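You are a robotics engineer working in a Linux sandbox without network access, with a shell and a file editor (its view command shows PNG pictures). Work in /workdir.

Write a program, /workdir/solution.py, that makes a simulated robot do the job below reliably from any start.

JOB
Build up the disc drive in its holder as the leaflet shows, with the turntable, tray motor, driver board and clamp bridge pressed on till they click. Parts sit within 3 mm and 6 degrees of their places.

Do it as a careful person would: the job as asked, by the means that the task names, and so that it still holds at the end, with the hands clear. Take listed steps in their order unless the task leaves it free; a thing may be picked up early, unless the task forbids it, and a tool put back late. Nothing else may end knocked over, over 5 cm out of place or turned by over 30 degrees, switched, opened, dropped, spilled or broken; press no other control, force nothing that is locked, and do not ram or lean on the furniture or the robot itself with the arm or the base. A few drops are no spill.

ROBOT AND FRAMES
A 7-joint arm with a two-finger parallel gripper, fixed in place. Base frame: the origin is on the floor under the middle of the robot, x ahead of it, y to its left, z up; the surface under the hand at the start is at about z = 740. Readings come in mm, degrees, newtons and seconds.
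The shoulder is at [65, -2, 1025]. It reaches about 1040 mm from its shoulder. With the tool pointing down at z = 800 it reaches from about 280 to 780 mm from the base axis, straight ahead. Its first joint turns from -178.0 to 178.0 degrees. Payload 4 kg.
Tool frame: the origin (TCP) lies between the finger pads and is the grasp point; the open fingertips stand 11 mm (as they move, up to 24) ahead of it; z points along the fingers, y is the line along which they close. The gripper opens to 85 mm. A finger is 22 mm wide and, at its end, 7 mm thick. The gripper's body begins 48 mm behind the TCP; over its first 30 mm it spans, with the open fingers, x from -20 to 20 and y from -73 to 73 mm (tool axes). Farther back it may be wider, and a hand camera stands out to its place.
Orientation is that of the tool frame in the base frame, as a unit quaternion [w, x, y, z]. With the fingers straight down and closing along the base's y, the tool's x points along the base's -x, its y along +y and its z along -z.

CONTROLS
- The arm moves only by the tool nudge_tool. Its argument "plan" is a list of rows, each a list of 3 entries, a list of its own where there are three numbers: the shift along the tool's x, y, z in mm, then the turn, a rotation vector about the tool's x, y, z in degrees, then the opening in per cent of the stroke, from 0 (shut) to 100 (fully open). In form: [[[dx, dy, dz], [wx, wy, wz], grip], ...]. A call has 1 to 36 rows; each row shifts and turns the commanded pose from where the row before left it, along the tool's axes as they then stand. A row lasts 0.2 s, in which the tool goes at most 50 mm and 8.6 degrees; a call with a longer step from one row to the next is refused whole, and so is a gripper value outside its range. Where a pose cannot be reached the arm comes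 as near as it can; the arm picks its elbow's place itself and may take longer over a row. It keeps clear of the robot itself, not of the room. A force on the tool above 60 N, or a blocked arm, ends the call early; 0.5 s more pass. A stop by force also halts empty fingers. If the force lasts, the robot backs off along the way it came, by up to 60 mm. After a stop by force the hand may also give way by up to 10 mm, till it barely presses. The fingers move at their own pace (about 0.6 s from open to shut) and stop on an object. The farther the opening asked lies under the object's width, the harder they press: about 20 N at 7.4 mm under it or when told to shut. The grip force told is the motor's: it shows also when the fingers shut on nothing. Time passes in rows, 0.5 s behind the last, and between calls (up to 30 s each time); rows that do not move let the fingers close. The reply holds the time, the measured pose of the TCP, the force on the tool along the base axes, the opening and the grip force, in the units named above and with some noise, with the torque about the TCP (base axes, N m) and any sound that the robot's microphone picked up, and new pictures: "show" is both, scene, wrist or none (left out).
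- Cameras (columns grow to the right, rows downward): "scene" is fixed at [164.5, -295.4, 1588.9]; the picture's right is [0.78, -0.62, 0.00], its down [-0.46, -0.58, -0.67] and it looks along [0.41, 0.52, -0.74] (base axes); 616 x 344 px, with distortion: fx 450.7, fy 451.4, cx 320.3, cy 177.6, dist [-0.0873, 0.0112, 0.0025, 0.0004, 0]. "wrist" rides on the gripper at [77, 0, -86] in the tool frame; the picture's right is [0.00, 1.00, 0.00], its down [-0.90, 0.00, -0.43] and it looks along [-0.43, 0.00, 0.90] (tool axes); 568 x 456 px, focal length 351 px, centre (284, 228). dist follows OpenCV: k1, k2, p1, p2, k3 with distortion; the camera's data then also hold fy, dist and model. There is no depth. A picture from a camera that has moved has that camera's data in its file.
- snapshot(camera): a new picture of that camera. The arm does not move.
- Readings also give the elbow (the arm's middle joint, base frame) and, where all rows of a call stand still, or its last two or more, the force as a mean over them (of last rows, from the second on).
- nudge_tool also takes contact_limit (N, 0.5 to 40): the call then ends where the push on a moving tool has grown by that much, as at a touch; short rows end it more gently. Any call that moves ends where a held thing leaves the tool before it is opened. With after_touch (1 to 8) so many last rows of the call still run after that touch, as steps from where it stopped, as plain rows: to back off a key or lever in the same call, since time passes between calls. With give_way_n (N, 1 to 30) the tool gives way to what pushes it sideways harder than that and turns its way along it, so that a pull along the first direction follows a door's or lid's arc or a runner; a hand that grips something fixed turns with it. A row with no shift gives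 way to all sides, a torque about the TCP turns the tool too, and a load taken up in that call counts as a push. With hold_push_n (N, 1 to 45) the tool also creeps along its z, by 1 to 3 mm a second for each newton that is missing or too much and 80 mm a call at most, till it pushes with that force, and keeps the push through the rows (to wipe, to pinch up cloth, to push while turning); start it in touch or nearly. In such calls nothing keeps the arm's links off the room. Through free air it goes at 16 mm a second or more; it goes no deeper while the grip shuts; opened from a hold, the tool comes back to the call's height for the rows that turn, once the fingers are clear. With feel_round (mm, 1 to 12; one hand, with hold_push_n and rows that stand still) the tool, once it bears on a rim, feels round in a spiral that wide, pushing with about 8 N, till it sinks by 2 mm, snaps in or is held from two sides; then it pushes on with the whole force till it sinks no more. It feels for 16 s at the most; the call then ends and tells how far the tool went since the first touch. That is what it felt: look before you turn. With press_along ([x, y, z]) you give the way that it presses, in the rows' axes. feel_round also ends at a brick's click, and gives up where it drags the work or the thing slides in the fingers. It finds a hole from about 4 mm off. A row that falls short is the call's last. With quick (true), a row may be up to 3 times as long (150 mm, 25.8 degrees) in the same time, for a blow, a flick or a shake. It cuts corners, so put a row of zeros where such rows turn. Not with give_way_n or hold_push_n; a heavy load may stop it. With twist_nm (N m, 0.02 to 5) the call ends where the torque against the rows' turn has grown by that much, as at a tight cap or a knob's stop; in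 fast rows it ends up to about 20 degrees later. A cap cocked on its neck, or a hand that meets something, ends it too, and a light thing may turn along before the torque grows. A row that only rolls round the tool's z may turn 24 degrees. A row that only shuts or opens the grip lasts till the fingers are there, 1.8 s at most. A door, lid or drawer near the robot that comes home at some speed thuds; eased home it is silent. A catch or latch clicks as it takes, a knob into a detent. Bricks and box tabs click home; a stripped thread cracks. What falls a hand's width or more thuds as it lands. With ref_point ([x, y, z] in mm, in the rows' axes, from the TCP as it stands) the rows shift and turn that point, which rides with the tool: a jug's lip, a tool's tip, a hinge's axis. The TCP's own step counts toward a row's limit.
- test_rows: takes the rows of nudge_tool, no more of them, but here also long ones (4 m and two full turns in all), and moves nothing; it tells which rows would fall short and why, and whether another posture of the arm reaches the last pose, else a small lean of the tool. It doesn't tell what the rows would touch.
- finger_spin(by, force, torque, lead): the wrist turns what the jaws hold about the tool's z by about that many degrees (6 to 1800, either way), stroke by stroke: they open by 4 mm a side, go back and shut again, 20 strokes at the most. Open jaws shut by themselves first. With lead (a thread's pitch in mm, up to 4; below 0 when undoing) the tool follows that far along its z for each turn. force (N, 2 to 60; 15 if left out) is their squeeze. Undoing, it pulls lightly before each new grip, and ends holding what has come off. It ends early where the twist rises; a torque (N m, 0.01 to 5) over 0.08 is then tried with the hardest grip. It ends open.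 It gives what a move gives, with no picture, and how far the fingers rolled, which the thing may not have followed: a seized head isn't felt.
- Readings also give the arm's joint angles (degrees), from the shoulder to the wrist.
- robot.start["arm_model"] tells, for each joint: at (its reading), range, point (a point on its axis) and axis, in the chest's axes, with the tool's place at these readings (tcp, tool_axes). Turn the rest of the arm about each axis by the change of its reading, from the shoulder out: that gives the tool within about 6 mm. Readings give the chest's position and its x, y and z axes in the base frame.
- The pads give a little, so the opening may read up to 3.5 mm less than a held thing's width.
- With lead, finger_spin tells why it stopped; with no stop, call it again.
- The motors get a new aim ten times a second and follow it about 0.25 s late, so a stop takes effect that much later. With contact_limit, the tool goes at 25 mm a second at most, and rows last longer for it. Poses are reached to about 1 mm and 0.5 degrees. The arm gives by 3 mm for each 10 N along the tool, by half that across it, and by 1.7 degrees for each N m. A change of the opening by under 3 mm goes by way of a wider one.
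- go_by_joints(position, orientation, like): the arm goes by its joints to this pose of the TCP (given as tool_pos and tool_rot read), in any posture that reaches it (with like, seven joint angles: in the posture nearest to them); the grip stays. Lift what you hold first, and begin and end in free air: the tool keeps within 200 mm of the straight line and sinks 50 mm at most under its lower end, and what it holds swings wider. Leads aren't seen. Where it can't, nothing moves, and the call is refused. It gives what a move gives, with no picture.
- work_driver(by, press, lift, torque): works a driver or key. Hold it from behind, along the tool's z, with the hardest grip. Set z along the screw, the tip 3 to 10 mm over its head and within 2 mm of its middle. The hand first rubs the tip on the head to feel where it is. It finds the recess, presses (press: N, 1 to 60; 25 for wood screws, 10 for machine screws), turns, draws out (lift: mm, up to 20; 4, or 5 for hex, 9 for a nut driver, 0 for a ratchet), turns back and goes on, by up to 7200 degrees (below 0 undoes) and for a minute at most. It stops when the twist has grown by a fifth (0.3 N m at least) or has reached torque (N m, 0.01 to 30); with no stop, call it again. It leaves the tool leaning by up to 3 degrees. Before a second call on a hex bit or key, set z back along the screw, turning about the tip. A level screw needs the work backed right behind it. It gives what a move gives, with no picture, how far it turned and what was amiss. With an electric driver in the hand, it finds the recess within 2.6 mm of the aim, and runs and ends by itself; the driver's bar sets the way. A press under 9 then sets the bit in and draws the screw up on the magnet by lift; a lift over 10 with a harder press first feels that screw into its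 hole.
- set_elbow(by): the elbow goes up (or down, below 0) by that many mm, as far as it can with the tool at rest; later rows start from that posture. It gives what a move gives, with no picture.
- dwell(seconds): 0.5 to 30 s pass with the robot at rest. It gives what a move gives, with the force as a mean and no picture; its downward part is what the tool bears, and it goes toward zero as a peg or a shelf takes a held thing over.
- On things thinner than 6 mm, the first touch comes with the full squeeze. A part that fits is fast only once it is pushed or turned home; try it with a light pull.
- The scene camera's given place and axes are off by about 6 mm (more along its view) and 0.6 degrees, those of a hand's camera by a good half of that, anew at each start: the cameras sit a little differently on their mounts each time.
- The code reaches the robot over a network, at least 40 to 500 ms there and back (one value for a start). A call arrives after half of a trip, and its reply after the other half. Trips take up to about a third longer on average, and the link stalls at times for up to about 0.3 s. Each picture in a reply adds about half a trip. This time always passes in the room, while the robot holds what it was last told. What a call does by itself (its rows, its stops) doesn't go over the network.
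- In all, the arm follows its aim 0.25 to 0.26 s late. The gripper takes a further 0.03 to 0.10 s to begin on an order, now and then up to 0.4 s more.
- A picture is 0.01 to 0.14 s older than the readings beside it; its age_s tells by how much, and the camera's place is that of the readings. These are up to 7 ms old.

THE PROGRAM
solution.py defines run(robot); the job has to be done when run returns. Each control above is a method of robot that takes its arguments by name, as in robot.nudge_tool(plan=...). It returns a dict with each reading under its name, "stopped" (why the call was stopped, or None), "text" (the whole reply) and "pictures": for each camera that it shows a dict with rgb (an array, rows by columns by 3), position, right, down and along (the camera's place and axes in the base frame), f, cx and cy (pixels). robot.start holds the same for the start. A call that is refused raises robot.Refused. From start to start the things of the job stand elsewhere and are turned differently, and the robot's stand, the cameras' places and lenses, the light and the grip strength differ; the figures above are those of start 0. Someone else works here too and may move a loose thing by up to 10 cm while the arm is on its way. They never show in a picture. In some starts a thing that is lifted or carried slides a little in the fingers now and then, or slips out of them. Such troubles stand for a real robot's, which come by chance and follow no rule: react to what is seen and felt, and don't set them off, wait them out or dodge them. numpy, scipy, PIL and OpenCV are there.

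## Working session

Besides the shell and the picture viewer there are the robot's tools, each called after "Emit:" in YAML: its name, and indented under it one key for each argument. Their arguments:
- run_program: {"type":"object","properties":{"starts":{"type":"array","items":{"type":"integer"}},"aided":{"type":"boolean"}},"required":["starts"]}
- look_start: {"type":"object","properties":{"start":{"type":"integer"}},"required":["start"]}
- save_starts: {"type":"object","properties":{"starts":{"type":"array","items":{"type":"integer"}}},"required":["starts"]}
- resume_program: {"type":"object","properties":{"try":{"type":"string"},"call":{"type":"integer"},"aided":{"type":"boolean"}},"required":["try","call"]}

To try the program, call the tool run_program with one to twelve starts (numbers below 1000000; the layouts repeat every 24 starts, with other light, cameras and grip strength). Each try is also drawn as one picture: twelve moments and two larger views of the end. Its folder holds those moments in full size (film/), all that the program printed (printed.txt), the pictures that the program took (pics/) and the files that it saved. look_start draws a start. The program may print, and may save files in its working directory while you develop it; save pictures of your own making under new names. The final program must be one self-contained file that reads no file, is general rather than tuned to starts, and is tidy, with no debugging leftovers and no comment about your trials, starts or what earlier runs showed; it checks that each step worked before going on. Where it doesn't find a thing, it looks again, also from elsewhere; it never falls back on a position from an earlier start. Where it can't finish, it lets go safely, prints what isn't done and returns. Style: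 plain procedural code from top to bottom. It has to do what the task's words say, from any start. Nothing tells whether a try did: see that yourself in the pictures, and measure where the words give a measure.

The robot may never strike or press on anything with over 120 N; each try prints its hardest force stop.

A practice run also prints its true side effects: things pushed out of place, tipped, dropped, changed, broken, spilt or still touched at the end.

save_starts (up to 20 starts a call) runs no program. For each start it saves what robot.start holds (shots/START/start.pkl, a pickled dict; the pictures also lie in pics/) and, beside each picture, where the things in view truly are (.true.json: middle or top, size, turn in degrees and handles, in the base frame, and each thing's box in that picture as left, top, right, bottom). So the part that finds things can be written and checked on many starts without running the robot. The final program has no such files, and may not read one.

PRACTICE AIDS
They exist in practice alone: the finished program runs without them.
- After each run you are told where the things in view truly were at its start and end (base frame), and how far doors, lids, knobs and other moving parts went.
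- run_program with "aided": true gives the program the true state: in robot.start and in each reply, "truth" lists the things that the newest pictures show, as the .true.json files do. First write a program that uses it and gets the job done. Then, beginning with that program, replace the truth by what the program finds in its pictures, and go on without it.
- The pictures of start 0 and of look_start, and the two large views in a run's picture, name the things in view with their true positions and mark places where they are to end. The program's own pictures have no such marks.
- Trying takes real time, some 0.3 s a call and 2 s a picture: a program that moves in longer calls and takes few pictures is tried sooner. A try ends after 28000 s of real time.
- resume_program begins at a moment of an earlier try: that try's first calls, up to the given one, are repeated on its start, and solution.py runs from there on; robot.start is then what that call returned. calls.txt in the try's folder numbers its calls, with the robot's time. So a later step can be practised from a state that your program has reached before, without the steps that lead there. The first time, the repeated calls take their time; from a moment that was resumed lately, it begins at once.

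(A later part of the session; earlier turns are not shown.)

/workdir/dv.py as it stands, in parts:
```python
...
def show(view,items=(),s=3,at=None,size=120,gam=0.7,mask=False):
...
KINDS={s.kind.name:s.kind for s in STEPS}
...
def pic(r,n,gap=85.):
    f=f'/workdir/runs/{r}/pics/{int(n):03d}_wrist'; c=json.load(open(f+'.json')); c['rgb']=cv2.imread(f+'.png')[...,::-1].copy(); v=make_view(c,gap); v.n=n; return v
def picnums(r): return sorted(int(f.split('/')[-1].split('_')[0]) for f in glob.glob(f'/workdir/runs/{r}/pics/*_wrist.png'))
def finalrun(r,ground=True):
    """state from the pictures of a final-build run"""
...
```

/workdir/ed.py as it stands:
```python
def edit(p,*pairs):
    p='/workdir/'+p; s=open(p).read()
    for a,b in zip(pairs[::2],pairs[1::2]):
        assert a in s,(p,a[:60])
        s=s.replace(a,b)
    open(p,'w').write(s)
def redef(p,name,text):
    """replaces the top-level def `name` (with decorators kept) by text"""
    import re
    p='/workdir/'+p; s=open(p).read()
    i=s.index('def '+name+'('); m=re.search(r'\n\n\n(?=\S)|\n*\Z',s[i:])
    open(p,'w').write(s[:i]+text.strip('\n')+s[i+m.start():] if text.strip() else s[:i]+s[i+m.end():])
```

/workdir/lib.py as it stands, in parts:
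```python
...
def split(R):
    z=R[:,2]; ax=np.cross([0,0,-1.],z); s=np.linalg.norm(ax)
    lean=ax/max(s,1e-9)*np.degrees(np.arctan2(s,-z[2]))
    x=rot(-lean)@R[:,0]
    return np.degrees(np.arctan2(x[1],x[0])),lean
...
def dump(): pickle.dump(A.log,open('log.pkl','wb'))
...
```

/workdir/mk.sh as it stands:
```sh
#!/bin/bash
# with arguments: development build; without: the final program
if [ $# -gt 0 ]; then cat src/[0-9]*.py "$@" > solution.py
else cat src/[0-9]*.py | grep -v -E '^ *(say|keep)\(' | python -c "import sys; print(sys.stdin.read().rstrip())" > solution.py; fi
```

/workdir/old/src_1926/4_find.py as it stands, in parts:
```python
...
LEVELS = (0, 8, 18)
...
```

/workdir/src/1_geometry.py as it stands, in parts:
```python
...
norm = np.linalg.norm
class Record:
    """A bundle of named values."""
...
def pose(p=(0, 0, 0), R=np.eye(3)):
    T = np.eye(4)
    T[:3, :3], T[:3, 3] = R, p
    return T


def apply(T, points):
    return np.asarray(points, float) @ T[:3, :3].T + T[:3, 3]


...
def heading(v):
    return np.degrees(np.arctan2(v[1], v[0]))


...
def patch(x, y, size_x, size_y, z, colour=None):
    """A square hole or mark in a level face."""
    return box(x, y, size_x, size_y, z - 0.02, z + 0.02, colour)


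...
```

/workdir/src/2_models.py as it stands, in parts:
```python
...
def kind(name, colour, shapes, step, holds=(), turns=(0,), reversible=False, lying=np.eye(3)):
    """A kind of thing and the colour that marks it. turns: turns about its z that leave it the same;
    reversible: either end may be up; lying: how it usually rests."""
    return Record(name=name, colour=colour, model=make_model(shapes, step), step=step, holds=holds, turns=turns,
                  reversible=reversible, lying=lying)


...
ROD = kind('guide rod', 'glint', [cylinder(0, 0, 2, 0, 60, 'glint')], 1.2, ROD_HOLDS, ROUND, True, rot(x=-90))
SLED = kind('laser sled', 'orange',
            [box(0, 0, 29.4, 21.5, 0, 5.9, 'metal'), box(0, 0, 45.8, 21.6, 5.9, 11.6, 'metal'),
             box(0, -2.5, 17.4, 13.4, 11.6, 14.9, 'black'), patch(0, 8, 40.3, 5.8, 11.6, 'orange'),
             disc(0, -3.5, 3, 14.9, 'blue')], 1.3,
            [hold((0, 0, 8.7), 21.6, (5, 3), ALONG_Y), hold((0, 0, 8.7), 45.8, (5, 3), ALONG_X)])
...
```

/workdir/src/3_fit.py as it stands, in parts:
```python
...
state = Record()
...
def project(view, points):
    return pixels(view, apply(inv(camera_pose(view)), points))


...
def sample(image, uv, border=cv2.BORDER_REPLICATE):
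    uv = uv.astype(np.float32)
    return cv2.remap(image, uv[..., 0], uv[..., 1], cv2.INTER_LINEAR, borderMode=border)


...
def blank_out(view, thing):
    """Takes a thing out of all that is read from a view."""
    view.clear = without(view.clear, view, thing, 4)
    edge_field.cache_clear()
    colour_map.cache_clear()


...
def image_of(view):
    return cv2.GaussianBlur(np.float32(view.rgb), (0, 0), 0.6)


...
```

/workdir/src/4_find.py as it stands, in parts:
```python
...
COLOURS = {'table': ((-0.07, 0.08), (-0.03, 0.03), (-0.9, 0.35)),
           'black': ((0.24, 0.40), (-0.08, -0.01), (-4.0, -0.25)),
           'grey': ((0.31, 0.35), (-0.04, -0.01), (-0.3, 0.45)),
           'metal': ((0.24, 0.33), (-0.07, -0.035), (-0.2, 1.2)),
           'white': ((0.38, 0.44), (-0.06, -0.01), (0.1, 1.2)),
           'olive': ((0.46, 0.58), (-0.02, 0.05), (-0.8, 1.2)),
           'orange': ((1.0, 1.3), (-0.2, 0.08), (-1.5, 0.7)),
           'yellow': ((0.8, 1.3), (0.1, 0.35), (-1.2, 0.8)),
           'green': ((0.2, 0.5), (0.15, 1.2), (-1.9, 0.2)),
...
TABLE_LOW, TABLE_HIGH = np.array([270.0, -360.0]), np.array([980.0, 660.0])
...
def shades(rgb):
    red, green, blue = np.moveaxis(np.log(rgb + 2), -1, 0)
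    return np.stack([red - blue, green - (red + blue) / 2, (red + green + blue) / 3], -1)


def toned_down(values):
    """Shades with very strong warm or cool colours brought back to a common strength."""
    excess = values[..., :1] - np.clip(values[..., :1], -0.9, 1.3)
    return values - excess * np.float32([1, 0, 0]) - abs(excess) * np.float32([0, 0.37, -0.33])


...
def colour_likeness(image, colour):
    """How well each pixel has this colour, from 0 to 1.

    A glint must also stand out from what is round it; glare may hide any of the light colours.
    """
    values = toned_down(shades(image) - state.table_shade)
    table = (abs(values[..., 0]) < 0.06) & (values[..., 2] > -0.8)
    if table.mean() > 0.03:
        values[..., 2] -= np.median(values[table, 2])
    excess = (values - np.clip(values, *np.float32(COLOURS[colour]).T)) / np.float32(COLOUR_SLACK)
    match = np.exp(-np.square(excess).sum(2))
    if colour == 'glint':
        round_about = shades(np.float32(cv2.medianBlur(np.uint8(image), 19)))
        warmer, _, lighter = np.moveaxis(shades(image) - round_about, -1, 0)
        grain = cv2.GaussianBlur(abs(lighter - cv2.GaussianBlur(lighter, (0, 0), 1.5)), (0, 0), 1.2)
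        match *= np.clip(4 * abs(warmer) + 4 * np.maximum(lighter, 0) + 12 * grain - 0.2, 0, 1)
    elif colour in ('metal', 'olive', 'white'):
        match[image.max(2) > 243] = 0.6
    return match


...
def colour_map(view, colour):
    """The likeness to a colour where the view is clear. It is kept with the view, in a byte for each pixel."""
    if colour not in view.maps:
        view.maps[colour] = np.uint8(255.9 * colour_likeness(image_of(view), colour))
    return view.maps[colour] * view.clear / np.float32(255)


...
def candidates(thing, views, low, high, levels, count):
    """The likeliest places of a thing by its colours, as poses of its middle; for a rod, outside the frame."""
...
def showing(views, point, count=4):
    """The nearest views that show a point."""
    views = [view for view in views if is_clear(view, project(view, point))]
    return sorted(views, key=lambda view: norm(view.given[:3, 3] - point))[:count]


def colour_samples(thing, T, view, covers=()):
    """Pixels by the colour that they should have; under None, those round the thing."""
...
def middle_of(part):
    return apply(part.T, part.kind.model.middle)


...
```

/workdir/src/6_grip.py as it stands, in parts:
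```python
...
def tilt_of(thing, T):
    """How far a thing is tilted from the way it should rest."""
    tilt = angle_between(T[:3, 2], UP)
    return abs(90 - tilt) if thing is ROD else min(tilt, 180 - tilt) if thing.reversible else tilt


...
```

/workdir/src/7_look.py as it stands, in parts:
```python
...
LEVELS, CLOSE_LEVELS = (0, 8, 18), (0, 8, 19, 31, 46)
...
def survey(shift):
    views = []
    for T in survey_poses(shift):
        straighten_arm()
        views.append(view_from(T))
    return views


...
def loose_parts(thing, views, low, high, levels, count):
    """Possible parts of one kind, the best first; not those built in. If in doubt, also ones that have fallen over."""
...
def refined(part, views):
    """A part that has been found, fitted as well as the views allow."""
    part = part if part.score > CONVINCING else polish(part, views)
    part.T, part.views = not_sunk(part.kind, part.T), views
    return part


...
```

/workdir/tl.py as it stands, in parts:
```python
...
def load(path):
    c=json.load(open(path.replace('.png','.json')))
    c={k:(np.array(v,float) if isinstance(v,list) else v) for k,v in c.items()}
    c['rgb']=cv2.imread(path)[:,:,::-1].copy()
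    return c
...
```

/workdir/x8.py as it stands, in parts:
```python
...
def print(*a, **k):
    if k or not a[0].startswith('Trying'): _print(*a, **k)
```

```bash
cd /workdir && export OMP_NUM_THREADS=1 OPENBLAS_NUM_THREADS=1; cat > t71.py <<'E'
from dv import *
D={f[6:-4]:pickle.load(open(f,'rb')) for f in sorted(glob.glob('v/col_*.pkl'))}
for name,K in KINDS.items():
    if K is ROD: continue
    R=np.vstack([d[name][3] for d in D.values()])
    print(name,K.colour,COLOURS[K.colour],len(R))
    for k,l in enumerate(('warm','green','light','match','edge')): print('   ',l,np.round(np.percentile(R[:,k],[0,3,10,50,90,97,100]),3).tolist())
    if name in('laser sled','clamp bridge','disc clamper','motor deck','tray motor','large gear'):
        o=[]
        for r,d in D.items():
            T,s,F,_=d[name]; m=apply(T,K.model.middle)
            f=[x[1] for x in F if norm(apply(x[2],K.model.middle)-m)>15]
            o.append('%s %.2f/%.2f'%(r[9:],s,max(f,default=0)))
        print('    ',' '.join(o))
E
python t71.py
```

```text
blue damper blue ((-0.9, -0.3), (-0.12, 0.1), (-1.6, 0.6)) 88
    warm [-0.846, -0.823, -0.802, -0.716, -0.645, -0.615, -0.596]
    green [-0.047, -0.042, -0.039, -0.02, -0.004, 0.003, 0.022]
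    light [-0.587, -0.327, -0.249, -0.118, 0.029, 0.071, 0.089]
    match [0.869, 0.882, 0.901, 0.971, 0.989, 0.993, 0.999]
    edge [0.656, 0.688, 0.701, 0.755, 0.811, 0.826, 0.866]
orange damper orange ((1.0, 1.3), (-0.2, 0.08), (-1.5, 0.7)) 88
    warm [1.3, 1.3, 1.3, 1.3, 1.3, 1.3, 1.3]
    green [-0.123, -0.114, -0.107, -0.093, -0.065, -0.045, -0.041]
    light [-0.384, -0.124, -0.094, 0.041, 0.147, 0.182, 0.211]
    match [0.74, 0.829, 0.851, 0.901, 0.943, 0.959, 0.98]
    edge [0.726, 0.73, 0.748, 0.797, 0.845, 0.921, 0.926]
motor deck olive ((0.46, 0.58), (-0.02, 0.05), (-0.8, 1.2)) 73
    warm [0.394, 0.443, 0.484, 0.515, 0.53, 0.543, 0.551]
    green [-0.029, -0.023, -0.004, 0.017, 0.028, 0.031, 0.034]
    light [-0.668, -0.095, -0.038, 0.202, 0.705, 0.847, 0.873]
    match [0.453, 0.47, 0.769, 0.874, 0.945, 0.978, 0.988]
    edge [0.39, 0.673, 0.749, 0.827, 0.889, 0.901, 0.92]
     116 0.33/0.22 117 0.72/0.00 118 0.73/0.00 119 0.58/0.15 121 0.55/0.08 128 0.72/0.00 140 0.77/0.00 141 0.68/0.00 142 0.68/0.00 148 0.77/0.00 149 0.69/0.00 150 0.43/0.00 151 0.73/0.00 154 0.73/0.00 155 0.95/0.00 156 0.70/0.00 158 0.58/0.15 159 0.69/0.00 160 0.68/0.00 161 0.72/0.00 162 0.71/0.00 163 0.73/0.00
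laser sled orange ((1.0, 1.3), (-0.2, 0.08), (-1.5, 0.7)) 86
    warm [0.775, 0.815, 0.855, 1.171, 1.298, 1.3, 1.3]
    green [-0.102, -0.092, -0.088, -0.038, -0.011, -0.004, 0.017]
    light [-0.228, -0.148, -0.073, 0.059, 0.307, 0.375, 0.418]
    match [0.0, 0.001, 0.045, 0.772, 0.916, 0.966, 0.996]
    edge [0.46, 0.534, 0.604, 0.692, 0.773, 0.819, 0.851]
     116 0.62/0.00 117 0.62/0.00 118 0.46/0.16 119 0.47/0.21 121 0.59/0.10 128 0.33/0.30 140 0.44/0.05 141 0.57/0.16 142 0.52/0.00 148 0.67/0.00 149 0.43/0.00 150 0.22/0.27 151 0.40/0.00 154 0.37/0.20 155 0.47/0.17 156 0.32/0.23 158 0.46/0.00 159 0.57/0.00 160 0.42/0.16 161 0.68/0.00 162 0.36/0.21 163 0.62/0.00
turntable black ((0.24, 0.4), (-0.08, -0.01), (-4.0, -0.25)) 88
    warm [0.245, 0.264, 0.282, 0.295, 0.309, 0.317, 0.323]
    green [-0.06, -0.058, -0.055, -0.051, -0.045, -0.042, -0.039]
    light [-0.942, -0.83, -0.621, -0.397, -0.248, -0.204, -0.201]
    match [0.477, 0.545, 0.641, 0.755, 0.836, 0.876, 0.896]
    edge [0.465, 0.561, 0.653, 0.786, 0.867, 0.875, 0.897]
large gear white ((0.38, 0.44), (-0.06, -0.01), (0.1, 1.2)) 86
    warm [0.313, 0.335, 0.352, 0.407, 0.423, 0.43, 0.46]
    green [-0.097, -0.083, -0.063, -0.033, -0.028, -0.025, -0.018]
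    light [0.321, 0.378, 0.485, 0.615, 0.743, 0.757, 0.799]
    match [0.295, 0.445, 0.545, 0.904, 0.96, 0.982, 0.997]
    edge [0.623, 0.696, 0.745, 0.824, 0.874, 0.891, 0.905]
     116 0.77/0.00 117 0.53/0.09 118 0.54/0.13 119 0.87/0.00 121 0.87/0.00 128 0.62/0.10 140 0.76/0.00 141 0.82/0.00 142 0.81/0.00 148 0.89/0.00 149 0.88/0.00 150 0.80/0.00 151 0.59/0.11 154 0.59/0.11 155 0.83/0.00 156 0.86/0.00 158 0.70/0.00 159 0.88/0.00 160 0.83/0.00 161 0.93/0.00 162 0.88/0.00 163 0.53/0.07
tray motor olive ((0.46, 0.58), (-0.02, 0.05), (-0.8, 1.2)) 86
    warm [0.322, 0.389, 0.411, 0.51, 0.532, 0.541, 0.553]
    green [-0.092, -0.061, -0.007, 0.008, 0.028, 0.032, 0.036]
    light [-0.499, -0.275, -0.015, 0.273, 0.725, 0.821, 0.882]
    match [0.176, 0.4, 0.489, 0.856, 0.939, 0.958, 0.973]
    edge [0.603, 0.622, 0.652, 0.731, 0.805, 0.86, 0.892]
     116 0.70/0.00 117 0.67/0.00 118 0.56/0.43 119 0.48/0.47 121 0.66/0.00 128 0.64/0.40 140 0.62/0.54 141 0.59/0.46 142 0.59/0.37 148 0.61/0.35 149 0.65/0.43 150 0.49/0.30 151 0.59/0.45 154 0.58/0.47 155 0.57/0.47 156 0.64/0.50 158 0.60/0.51 159 0.44/0.44 160 0.53/0.50 161 0.58/0.28 162 0.60/0.22 163 0.55/0.51
double gear yellow ((0.8, 1.3), (0.1, 0.35), (-1.2, 0.8)) 88
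    warm [0.848, 0.97, 1.034, 1.244, 1.3, 1.3, 1.3]
    green [0.11, 0.128, 0.143, 0.223, 0.259, 0.265, 0.315]
    light [-0.016, 0.044, 0.143, 0.283, 0.446, 0.509, 0.569]
    match [0.884, 0.907, 0.932, 0.969, 0.985, 0.989, 0.994]
    edge [0.517, 0.659, 0.716, 0.817, 0.929, 0.951, 0.958]
driver board green ((0.2, 0.5), (0.15, 1.2), (-1.9, 0.2)) 88
    warm [0.256, 0.29, 0.301, 0.329, 0.359, 0.372, 0.381]
    green [0.126, 0.139, 0.172, 0.268, 0.406, 0.49, 0.527]
    light [-1.094, -1.041, -1.014, -0.726, -0.346, -0.244, -0.187]
    match [0.462, 0.54, 0.679, 0.792, 0.888, 0.922, 0.944]
    edge [0.548, 0.596, 0.638, 0.744, 0.836, 0.871, 0.921]
clamp bridge metal ((0.24, 0.33), (-0.07, -0.035), (-0.2, 1.2)) 84
    warm [0.242, 0.26, 0.267, 0.277, 0.287, 0.294, 0.404]
    green [-0.096, -0.071, -0.06, -0.052, -0.047, -0.044, -0.041]
    light [0.058, 0.107, 0.211, 0.37, 0.752, 0.88, 0.998]
    match [0.55, 0.705, 0.829, 0.938, 0.998, 1.0, 1.0]
    edge [0.367, 0.514, 0.548, 0.71, 0.829, 0.875, 0.916]
     116 0.56/0.30 117 0.64/0.24 118 0.44/0.30 119 0.57/0.29 121 0.58/0.30 128 0.54/0.22 140 0.45/0.26 141 0.41/0.26 142 0.40/0.25 148 0.49/0.29 149 0.45/0.23 150 0.30/0.23 151 0.43/0.29 154 0.44/0.28 155 0.61/0.19 156 0.55/0.25 158 0.51/0.16 159 0.67/0.00 160 0.51/0.30 161 0.52/0.24 162 0.40/0.25 163 0.44/0.27
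disc clamper white ((0.38, 0.44), (-0.06, -0.01), (0.1, 1.2)) 88
    warm [0.281, 0.305, 0.356, 0.383, 0.412, 0.417, 0.424]
    green [-0.096, -0.074, -0.06, -0.035, -0.03, -0.028, -0.027]
    light [0.316, 0.385, 0.478, 0.58, 0.702, 0.769, 0.774]
    match [0.011, 0.328, 0.449, 0.686, 0.866, 0.907, 0.947]
    edge [0.595, 0.63, 0.68, 0.764, 0.804, 0.82, 0.837]
     116 0.69/0.00 117 0.64/0.08 118 0.55/0.14 119 0.58/0.03 121 0.66/0.00 128 0.35/0.03 140 0.72/0.00 141 0.67/0.00 142 0.60/0.04 148 0.63/0.02 149 0.61/0.02 150 0.54/0.08 151 0.77/0.00 154 0.41/0.06 155 0.68/0.00 156 0.44/0.07 158 0.64/0.02 159 0.61/0.03 160 0.64/0.25 161 0.62/0.04 162 0.68/0.00 163 0.40/0.12
```

```bash
cd /workdir && export OMP_NUM_THREADS=1 OPENBLAS_NUM_THREADS=1; cat > e1.py <<'E'
from ed import *
edit('src/4_find.py',"""           'yellow': ((0.8""","""           'amber': ((0.74, 1.3), (-0.14, 0.05), (-1.5, 0.7)),
           'yellow': ((0.8""")
edit('src/2_models.py',"SLED = kind('laser sled', 'orange',","SLED = kind('laser sled', 'amber',","patch(0, 8, 40.3, 5.8, 11.6, 'orange')","patch(0, 8, 40.3, 5.8, 11.6, 'amber')")
E
python e1.py; grep -n "orange" src/*.py | cut -c1-150
cat > t72.py <<'E'
from dv import *
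for r in sys.argv[1:]:
    finalrun(r); T=pickle.load(open(f'v/col_{r}.pkl','rb'))['laser sled'][0]; m=apply(T,SLED.model.middle)
    state.mishaps=1
    F=loose_parts(SLED,state.survey,TABLE_LOW,TABLE_HIGH,LEVELS,4)
    C=candidates(SLED,state.survey,TABLE_LOW,TABLE_HIGH,LEVELS,4)
    near=lambda p:norm(middle_of(p)-m)<15
    b=lambda c:'%.2f'%max([p.score for p in F if c(p)],default=0)
    print(r[9:],'rank',[int(norm(c[:3,3]-m)<15) for c in C],'true',b(lambda p:near(p) and p.kind is SLED),'fallen at true',b(lambda p:near(p) and p.kind is not SLED),'false up',b(lambda p:not near(p) and p.kind is SLED),'false fallen',b(lambda p:not near(p) and p.kind is not SLED),flush=True); colour_map.cache_clear()
E
R=($(ls runs | grep -E '^04[78]_')); (python t72.py ${R[@]:0:11} > v/c1.txt 2>&1 &  python t72.py ${R[@]:11} > v/c2.txt 2>&1; wait); cat v/c1.txt v/c2.txt
```

```text
src/2_models.py:83:ORANGE_DAMPER = kind('orange damper', 'orange', damper_shapes('orange'), 1.0, DAMPER_HOLDS, ROUND, True)
src/4_find.py:10:           'orange': ((1.0, 1.3), (-0.2, 0.08), (-1.5, 0.7)),
116 rank [1, 0, 0, 0] true 0.74 fallen at true 0.00 false up 0.00 false fallen 0.38
117 rank [1, 0, 0, 0] true 0.65 fallen at true 0.00 false up 0.00 false fallen 0.34
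118 rank [1, 0, 0, 0] true 0.63 fallen at true 0.00 false up 0.26 false fallen 0.30
119 rank [1, 0, 0, 0] true 0.63 fallen at true 0.00 false up 0.28 false fallen 0.20
121 rank [1, 0, 0, 0] true 0.64 fallen at true 0.00 false up 0.12 false fallen 0.25
128 rank [1, 0, 0, 0] true 0.63 fallen at true 0.00 false up 0.00 false fallen 0.30
140 rank [1, 0, 0, 0] true 0.59 fallen at true 0.00 false up 0.05 false fallen 0.38
141 rank [1, 0, 0, 0] true 0.59 fallen at true 0.00 false up 0.20 false fallen 0.24
142 rank [1, 0, 0, 0] true 0.62 fallen at true 0.00 false up 0.22 false fallen 0.26
148 rank [1, 0, 0, 0] true 0.71 fallen at true 0.00 false up 0.00 false fallen 0.44
149 rank [1, 0, 0, 0] true 0.63 fallen at true 0.00 false up 0.00 false fallen 0.23
150 rank [1, 0, 0, 0] true 0.51 fallen at true 0.00 false up 0.00 false fallen 0.27
151 rank [1, 0, 0, 0] true 0.67 fallen at true 0.00 false up 0.00 false fallen 0.24
154 rank [1, 0, 0, 0] true 0.50 fallen at true 0.00 false up 0.21 false fallen 0.20
155 rank [1, 0, 0, 0] true 0.69 fallen at true 0.00 false up 0.00 false fallen 0.31
156 rank [1, 0, 0, 0] true 0.59 fallen at true 0.00 false up 0.00 false fallen 0.23
158 rank [1, 0, 0, 0] true 0.66 fallen at true 0.00 false up 0.00 false fallen 0.26
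159 rank [1, 0, 0, 0] true 0.61 fallen at true 0.00 false up 0.00 false fallen 0.28
160 rank [1, 0, 0, 0] true 0.64 fallen at true 0.00 false up 0.18 false fallen 0.29
161 rank [1, 0, 0, 0] true 0.72 fallen at true 0.00 false up 0.00 false fallen 0.27
162 rank [1, 0, 0, 0] true 0.58 fallen at true 0.00 false up 0.00 false fallen 0.21
163 rank [1, 0, 0, 0] true 0.68 fallen at true 0.00 false up 0.00 false fallen 0.24
```

```bash
cd /workdir && export OMP_NUM_THREADS=1 OPENBLAS_NUM_THREADS=1; cat > t73.py <<'E'
from dv import *
rows=[]
for r,name in (('047_start128','disc clamper'),('048_start163','disc clamper'),('048_start154','disc clamper'),('047_start116','motor deck'),('048_start150','clamp bridge'),('048_start159','tray motor')):
    finalrun(r,False); state.covers=[]; K=KINDS[name]; T=pickle.load(open(f'v/col_{r}.pkl','rb'))[name][0]; m=apply(T,K.model.middle); ims=[]
    print(r,name,m,tilt_of(K,T),state.table_shade)
    for v in showing(state.survey,m,4):
        I=image_of(v); S=toned_down(shades(I)-state.table_shade); uv=colour_samples(K,T,v).get(K.colour)
        if uv is None: continue
        print('  ',v.n,np.median(sample(I,uv[None])[0],0),np.median(sample(np.float32(S),uv[None])[0],0),'m%.2f'%sample(colour_map(v,K.colour),uv[None]).mean(),'top',np.percentile(I.reshape(-1,3),99.9,axis=0))
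        ims.append(cv2.resize(show(v,[(K.model,T)] if len(ims)==3 else [],at=m,size=130 if K.step>=2 else 60,gam=1),(190,190)))
    rows.append(np.hstack(ims+[ims[0]*0]*(4-len(ims)))); colour_map.cache_clear()
cv2.imwrite('v/a.png',np.vstack([np.hstack(rows[i:i+2]) for i in(0,2,4)])[...,::-1])
E
python t73.py
```

```text
047_start128 disc clamper [ 577.09 -230.12  752.33] 90.6762651807939 [-0.3   0.08  4.8 ]
   21 [220.45 220.37 198.42] [ 0.39 -0.03  0.57] m0.71 top [253.24 253.08 247.98]
   19 [235.93 235.78 216.06] [ 0.36 -0.04  0.65] m0.52 top [254.75 254.71 253.08]
   33 [212.51 213.55 193.55] [ 0.38 -0.03  0.54] m0.59 top [254.31 254.37 240.69]
   22 [236.74 237.61 222.05] [ 0.33 -0.04  0.66] m0.53 top [254.9  254.96 254.53]
048_start163 disc clamper [ 479.87 -172.32  757.4 ] 7.87047798606267e-05 [-0.15  0.1   4.66]
   19 [236.8  227.15 197.14] [ 0.33 -0.05  0.74] m0.13 top [244.75 238.21 220.2 ]
   3 [250.47 248.59 219.21] [ 0.28 -0.03  0.82] m0.43 top [254.53 253.77 223.33]
   21 [219.89 211.21 182.67] [ 0.36 -0.04  0.66] m0.41 top [252.32 246.41 223.18]
   18 [234.08 226.47 198.61] [ 0.31 -0.05  0.73] m0.35 top [245.28 236.7  212.34]
048_start154 disc clamper [425.48 -11.59 749.3 ] 6.268698912718087e-05 [-0.2   0.09  4.83]
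   18 [190.45 185.55 159.84] [ 0.37 -0.03  0.36] m0.71 top [251.66 244.95 231.17]
   4 [240.54 234.54 219.33] [ 0.29 -0.07  0.62] m0.01 top [241.83 235.28 226.6 ]
   6 [240.12 235.21 216.52] [ 0.29 -0.06  0.62] m0.32 top [254.88 247.05 224.93]
   22 [200.08 195.14 172.94] [ 0.35 -0.04  0.41] m0.37 top [240.66 233.35 216.08]
047_start116 motor deck [541.06 591.95 764.32] 2.5203497643059927 [-0.27  0.07  4.71]
   25 [119.9  116.24  97.96] [0.52 0.02 0.03] m0.77 top [239.35 237.2  231.89]
   13 [102.44  98.67  79.12] [ 0.53  0.02 -0.16] m0.91 top [201.1  202.16 197.56]
048_start150 clamp bridge [615.74 455.03 762.99] 0.17364786588748743 [-0.32  0.1   4.86]
   29 [167.13 179.08 173.39] [ 0.28 -0.05  0.3 ] m1.00 top [254.93 255.   254.97]
   31 [161.9  173.91 168.43] [ 0.28 -0.05  0.27] m0.79 top [245.81 254.81 252.79]
   13 [142.73 153.74 148.76] [ 0.28 -0.05  0.15] m0.93 top [254.99 255.   255.  ]
   28 [126.4  137.03 132.47] [ 0.27 -0.05  0.03] m1.00 top [249.64 254.94 254.86]
048_start159 tray motor [395.13 106.23 749.14] 3.463838703879809e-05 [-0.21  0.08  4.53]
   6 [231.94 220.69 189.06] [ 0.39 -0.03  0.84] m0.18 top [234.14 222.56 189.63]
   16 [181.4  169.9  136.52] [0.5  0.01 0.57] m0.76 top [225.22 220.64 210.68]
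   4 [132.73 122.28  95.5 ] [0.5  0.02 0.23] m0.65 top [225.26 215.37 189.56]
   15 [212.64 204.38 166.9 ] [ 0.41 -0.    0.76] m0.40 top [239.54 228.58 205.21]
```

View /workdir/v/a.png

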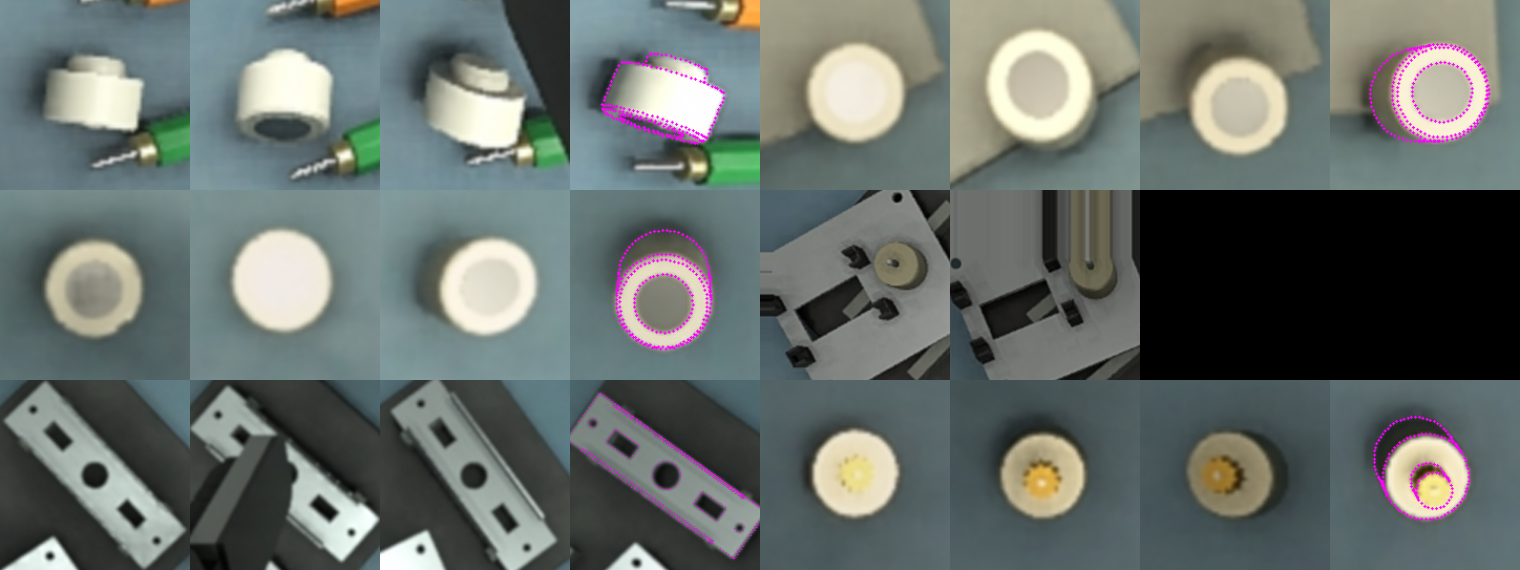

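```bash
cd /workdir && export OMP_NUM_THREADS=1 OPENBLAS_NUM_THREADS=1; grep -n "def camera_over" -A22 src/5_motion.py; cat > t74.py <<'E'
from dv import *
tag=sys.argv[1]
for r in sys.argv[2:]:
    finalrun(r); D=pickle.load(open(f'v/col_{r}.pkl','rb')); N=picnums(r); line=r[9:]+' leaf %s'%np.round(np.r_[state.leaflet[0].T[:2,3],heading(state.leaflet[0].T[:3,0])]).astype(int).tolist(); out={}
    J={n:json.load(open(f'runs/{r}/pics/{n:03d}_wrist.json')) for n in N}
    for name in ('motor deck','laser sled','turntable','large gear','tray motor','driver board','clamp bridge','disc clamper'):
        K=KINDS[name]; m=apply(D[name][0],K.model.middle); h=230 if K.step>=2 else 200
        ok=lambda n:abs(J[n]['position'][2]-m[2]-h)<14 and norm(np.array(J[n]['position'][:2])-m[:2])<170 and (abs(project(Record(**{**vars(state.survey[0]),'given':pose(J[n]['position'],np.c_[J[n]['right'],J[n]['down'],J[n]['along']])}),m)-(284,228))<(200,190)).all()
        tri=[N[i:i+3] for i in range(20,len(N)-2) if all(map(ok,N[i:i+3]))]
        if not tri: line+='  --  '; continue
        t=min(tri,key=lambda t:norm(np.mean([J[n]['position'][:2] for n in t],0)-m[:2]))
        V=[pic(r,n) for n in t]
        for v in V: blank_out(v,state.leaflet[0])
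        F=loose_parts(K,V,m[:2]-130,m[:2]+130,CLOSE_LEVELS,3)
        tr=[p for p in F if norm(middle_of(p)-m)<20]; s=refined(tr[0],V).score if tr else 0; f=max([p.score for p in F if norm(middle_of(p)-m)>=20],default=0)
        line+=' %s %.2f/%.2f'%(name.split()[-1][:4],s,f); out[name]=(t,s,f)
    pickle.dump(out,open(f'v/close{tag}_{r}.pkl','wb')); print(line,flush=True); colour_map.cache_clear()
E
R=($(ls runs | grep -E '^04[78]_')); (timeout 560 python t74.py a ${R[@]:0:11} > v/c1.txt 2>&1 &  timeout 560 python t74.py a ${R[@]:11} > v/c2.txt 2>&1; wait); cat v/c1.txt v/c2.txt
```

```text
186:def camera_over(target, height, aside=(0, 0)):
187-    """Likewise, from as straight above as the arm and the room allow; None if they do not."""
188-    poses = [camera_at(target, height, heading(target - SHOULDER), pitch, aside)
189-             for pitch in (25, 15, 33, 5, 41, -5, -15, 49)]
190-    return next((T for T in poses if reachable(T) and not grazes(T)), None)
191-
192-
116 leaf [784, 373, -89] deck 0.98/0.00 sled 0.69/0.00 turn 0.83/0.00 gear 0.85/0.00  --   boar 0.64/0.00 brid 0.68/0.00 clam 0.77/0.00
117 leaf [829, 273, -90] deck 0.65/0.00 sled 0.69/0.00 turn 0.79/0.00 gear 0.60/0.00  --   boar 0.62/0.00 brid 0.70/0.00 clam 0.62/0.04
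118 leaf [764, 163, -86] deck 0.67/0.00 sled 0.00/0.25 turn 0.79/0.00 gear 0.69/0.00 moto 0.55/0.00 boar 0.65/0.00 brid 0.66/0.00 clam 0.61/0.21
119 leaf [784, 359, -91] deck 0.66/0.00 sled 0.73/0.00 turn 0.79/0.00 gear 0.86/0.00  --   boar 0.59/0.00 brid 0.56/0.28 clam 0.63/0.00
121 leaf [878, 333, -95] deck 0.63/0.12 sled 0.68/0.00 turn 0.74/0.00 gear 0.90/0.00 moto 0.55/0.00 boar 0.63/0.00 brid 0.67/0.29 clam 0.64/0.01
128 leaf [790, 124, -89] deck 0.73/0.00 sled 0.68/0.04 turn 0.80/0.00 gear 0.78/0.00  --   boar 0.73/0.00 brid 0.66/0.00 clam 0.40/0.00
140 leaf [783, 375, -89] deck 0.81/0.00 sled 0.61/0.00 turn 0.76/0.00 gear 0.77/0.00  --   boar 0.61/0.00 brid 0.56/0.29 clam 0.73/0.00
141 leaf [828, 277, -91] deck 0.60/0.16 sled 0.64/0.00 turn 0.67/0.00 gear 0.87/0.00  --   boar 0.58/0.00 brid 0.56/0.24 clam 0.65/0.00
142 leaf [762, 162, -86] deck 0.71/0.00 sled 0.00/0.25 turn 0.76/0.00 gear 0.77/0.00 moto 0.53/0.04 boar 0.55/0.00 brid 0.61/0.28 clam 0.61/0.22
148 leaf [843, 303, -90] deck 0.74/0.00 sled 0.70/0.00 turn 0.69/0.00 gear 0.91/0.00 moto 0.60/0.04 boar 0.68/0.00 brid 0.66/0.00 clam 0.74/0.00
149 leaf [756, 265, -88] deck 0.71/0.00 sled 0.64/0.00 turn 0.76/0.00 gear 0.84/0.00  --   boar 0.59/0.00 brid 0.60/0.29 clam 0.59/0.08
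150 leaf [766, 311, -84] deck 0.47/0.11 sled 0.54/0.00  --    --   moto 0.52/0.24  --    --   clam 0.55/0.18
151 leaf [792, 261, -89] deck 0.73/0.00 sled 0.70/0.00 turn 0.68/0.00 gear 0.53/0.05 moto 0.00/0.07 boar 0.78/0.00 brid 0.63/0.29 clam 0.82/0.00
154 leaf [794, 211, -91] deck 0.65/0.00 sled 0.55/0.26 turn 0.79/0.00 gear 0.76/0.00 moto 0.52/0.00 boar 0.59/0.00 brid 0.59/0.26 clam 0.50/0.01
155 leaf [841, 298, -92] deck 0.93/0.00 sled 0.71/0.00 turn 0.66/0.00 gear 0.93/0.00 moto 0.43/0.04 boar 0.61/0.00 brid 0.68/0.00 clam 0.73/0.00
156 leaf [785, 171, -91] deck 0.73/0.00 sled 0.58/0.00 turn 0.60/0.03 gear 0.85/0.00  --   boar 0.66/0.00 brid 0.70/0.00 clam 0.60/0.03
158 leaf [789, 202, -89] deck 0.81/0.00 sled 0.70/0.00 turn 0.59/0.08 gear 0.71/0.00  --   boar 0.65/0.00 brid 0.67/0.27 clam 0.75/0.00
159 leaf [785, 98, -90] deck 0.76/0.00 sled 0.60/0.00 turn 0.84/0.00 gear 0.88/0.00 moto 0.52/0.00 boar 0.72/0.00 brid 0.73/0.00 clam 0.74/0.00
160 leaf [820, 324, -88] deck 0.79/0.00 sled 0.72/0.00 turn 0.81/0.00 gear 0.91/0.00  --   boar 0.66/0.00 brid 0.62/0.28 clam 0.74/0.00
161 leaf [779, 276, -89] deck 0.77/0.14 sled 0.61/0.00 turn 0.76/0.00 gear 0.83/0.00 moto 0.50/0.00 boar 0.61/0.00 brid 0.57/0.27 clam 0.63/0.06
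162 leaf [791, 159, -91] deck 0.76/0.00 sled 0.52/0.03 turn 0.76/0.00 gear 0.86/0.00 moto 0.56/0.51 boar 0.68/0.00 brid 0.55/0.28 clam 0.70/0.00
163 leaf [788, 84, -90] deck 0.70/0.00 sled 0.71/0.00 turn 0.84/0.00 gear 0.77/0.00 moto 0.52/0.00 boar 0.64/0.00 brid 0.65/0.00 clam 0.44/0.00
```

```bash
cd /workdir && export OMP_NUM_THREADS=1 OPENBLAS_NUM_THREADS=1; cat > e1.py <<'E'
from ed import *
edit('src/4_find.py',"""        match[image.max(2) > 243] = 0.6
""","""        match = np.maximum(match, 0.6 * np.clip((image.max(2) - 220) / 15, 0, 1))
""")
E
python e1.py
python - <<'E'
import pickle
for r in('047_start118','047_start142','048_start151'): print(r,{k.split()[-1]:v[0] for k,v in pickle.load(open(f'v/closea_{r}.pkl','rb')).items()})
E
R=($(ls runs | grep -E '^04[78]_')); (timeout 560 python t74.py b ${R[@]:0:11} > v/c1.txt 2>&1 &  timeout 560 python t74.py b ${R[@]:11} > v/c2.txt 2>&1; wait); cat v/c1.txt v/c2.txt | cut -c1-24 | tr '\n' ' '
python - <<'E'
import pickle,glob,numpy as np
A={f[9:]:pickle.load(open(f,'rb')) for f in glob.glob('v/closea_*')};B={f[9:]:pickle.load(open(f,'rb')) for f in glob.glob('v/closeb_*')}
print()
for r in sorted(A):
    o=['%s %.2f/%.2f>%.2f/%.2f'%(k.split()[-1],*A[r][k][1:],*B[r][k][1:]) for k in A[r] if max(abs(np.subtract(A[r][k][1:],B[r][k][1:])))>.025]
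    if o: print(r[9:12],*o)
E
```

```text
047_start118 {'deck': [139, 141, 142], 'sled': [313, 314, 316], 'turntable': [271, 273, 274], 'gear': [294, 295, 296], 'motor': [313, 314, 316], 'board': [359, 360, 361], 'bridge': [377, 378, 379], 'clamper': [398, 399, 400]}
047_start142 {'deck': [147, 149, 150], 'sled': [339, 340, 341], 'turntable': [296, 297, 298], 'gear': [318, 319, 320], 'motor': [339, 340, 341], 'board': [391, 392, 393], 'bridge': [412, 413, 414], 'clamper': [433, 434, 435]}
048_start151 {'deck': [132, 133, 135], 'sled': [224, 225, 226], 'turntable': [282, 283, 284], 'gear': [318, 319, 320], 'motor': [437, 438, 439], 'board': [400, 401, 402], 'bridge': [420, 421, 422], 'clamper': [437, 438, 439]}
116 leaf [784, 373, -89] 117 leaf [829, 273, -90] 118 leaf [764, 163, -86] 119 leaf [784, 359, -91] 121 leaf [878, 333, -95] 128 leaf [790, 124, -89] 140 leaf [783, 375, -89] 141 leaf [828, 277, -91] 142 leaf [762, 162, -86] 148 leaf [843, 303, -90] 149 leaf [756, 265, -88] 150 leaf [766, 311, -84] 151 leaf [792, 261, -89] 154 leaf [794, 211, -91] 155 leaf [841, 298, -92] 156 leaf [785, 171, -91] 158 leaf [789, 202, -89] 159 leaf [785, 98, -90]  160 leaf [820, 324, -88] 161 leaf [779, 276, -89] 162 leaf [791, 159, -91] 163 leaf [788, 84, -90]  
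117 deck 0.65/0.00>0.71/0.00 gear 0.60/0.00>0.64/0.02 bridge 0.70/0.00>0.74/0.00
118 deck 0.67/0.00>0.71/0.00 gear 0.69/0.00>0.80/0.00 clamper 0.61/0.21>0.61/0.13
121 deck 0.63/0.12>0.71/0.14
128 gear 0.78/0.00>0.86/0.00 clamper 0.40/0.00>0.42/0.12
140 gear 0.77/0.00>0.81/0.00
142 gear 0.77/0.00>0.82/0.00 clamper 0.61/0.22>0.65/0.16
150 deck 0.47/0.11>0.51/0.13 motor 0.52/0.24>0.55/0.24 clamper 0.55/0.18>0.58/0.18
151 gear 0.53/0.05>0.67/0.00
154 clamper 0.50/0.01>0.54/0.11
155 deck 0.93/0.00>0.96/0.00
156 clamper 0.60/0.03>0.63/0.03
161 gear 0.83/0.00>0.86/0.00 clamper 0.63/0.06>0.66/0.00
163 clamper 0.44/0.00>0.54/0.14
```

```bash
cd /workdir && sh mk.sh && awk 'length>120' solution.py | wc -l && python -m py_compile solution.py && diff old/final_047.py solution.py; cp solution.py old/final_049.py; rm -rf old/src_049; cp -r src old/src_049
```

```text
0
277c277
< SLED = kind('laser sled', 'orange',
---
> SLED = kind('laser sled', 'amber',
279c279
<              box(0, -2.5, 17.4, 13.4, 11.6, 14.9, 'black'), patch(0, 8, 40.3, 5.8, 11.6, 'orange'),
---
>              box(0, -2.5, 17.4, 13.4, 11.6, 14.9, 'black'), patch(0, 8, 40.3, 5.8, 11.6, 'amber'),
593a594
>            'amber': ((0.74, 1.3), (-0.14, 0.05), (-1.5, 0.7)),
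640c641
<         match[image.max(2) > 243] = 0.6
---
>         match = np.maximum(match, 0.6 * np.clip((image.max(2) - 220) / 15, 0, 1))
```

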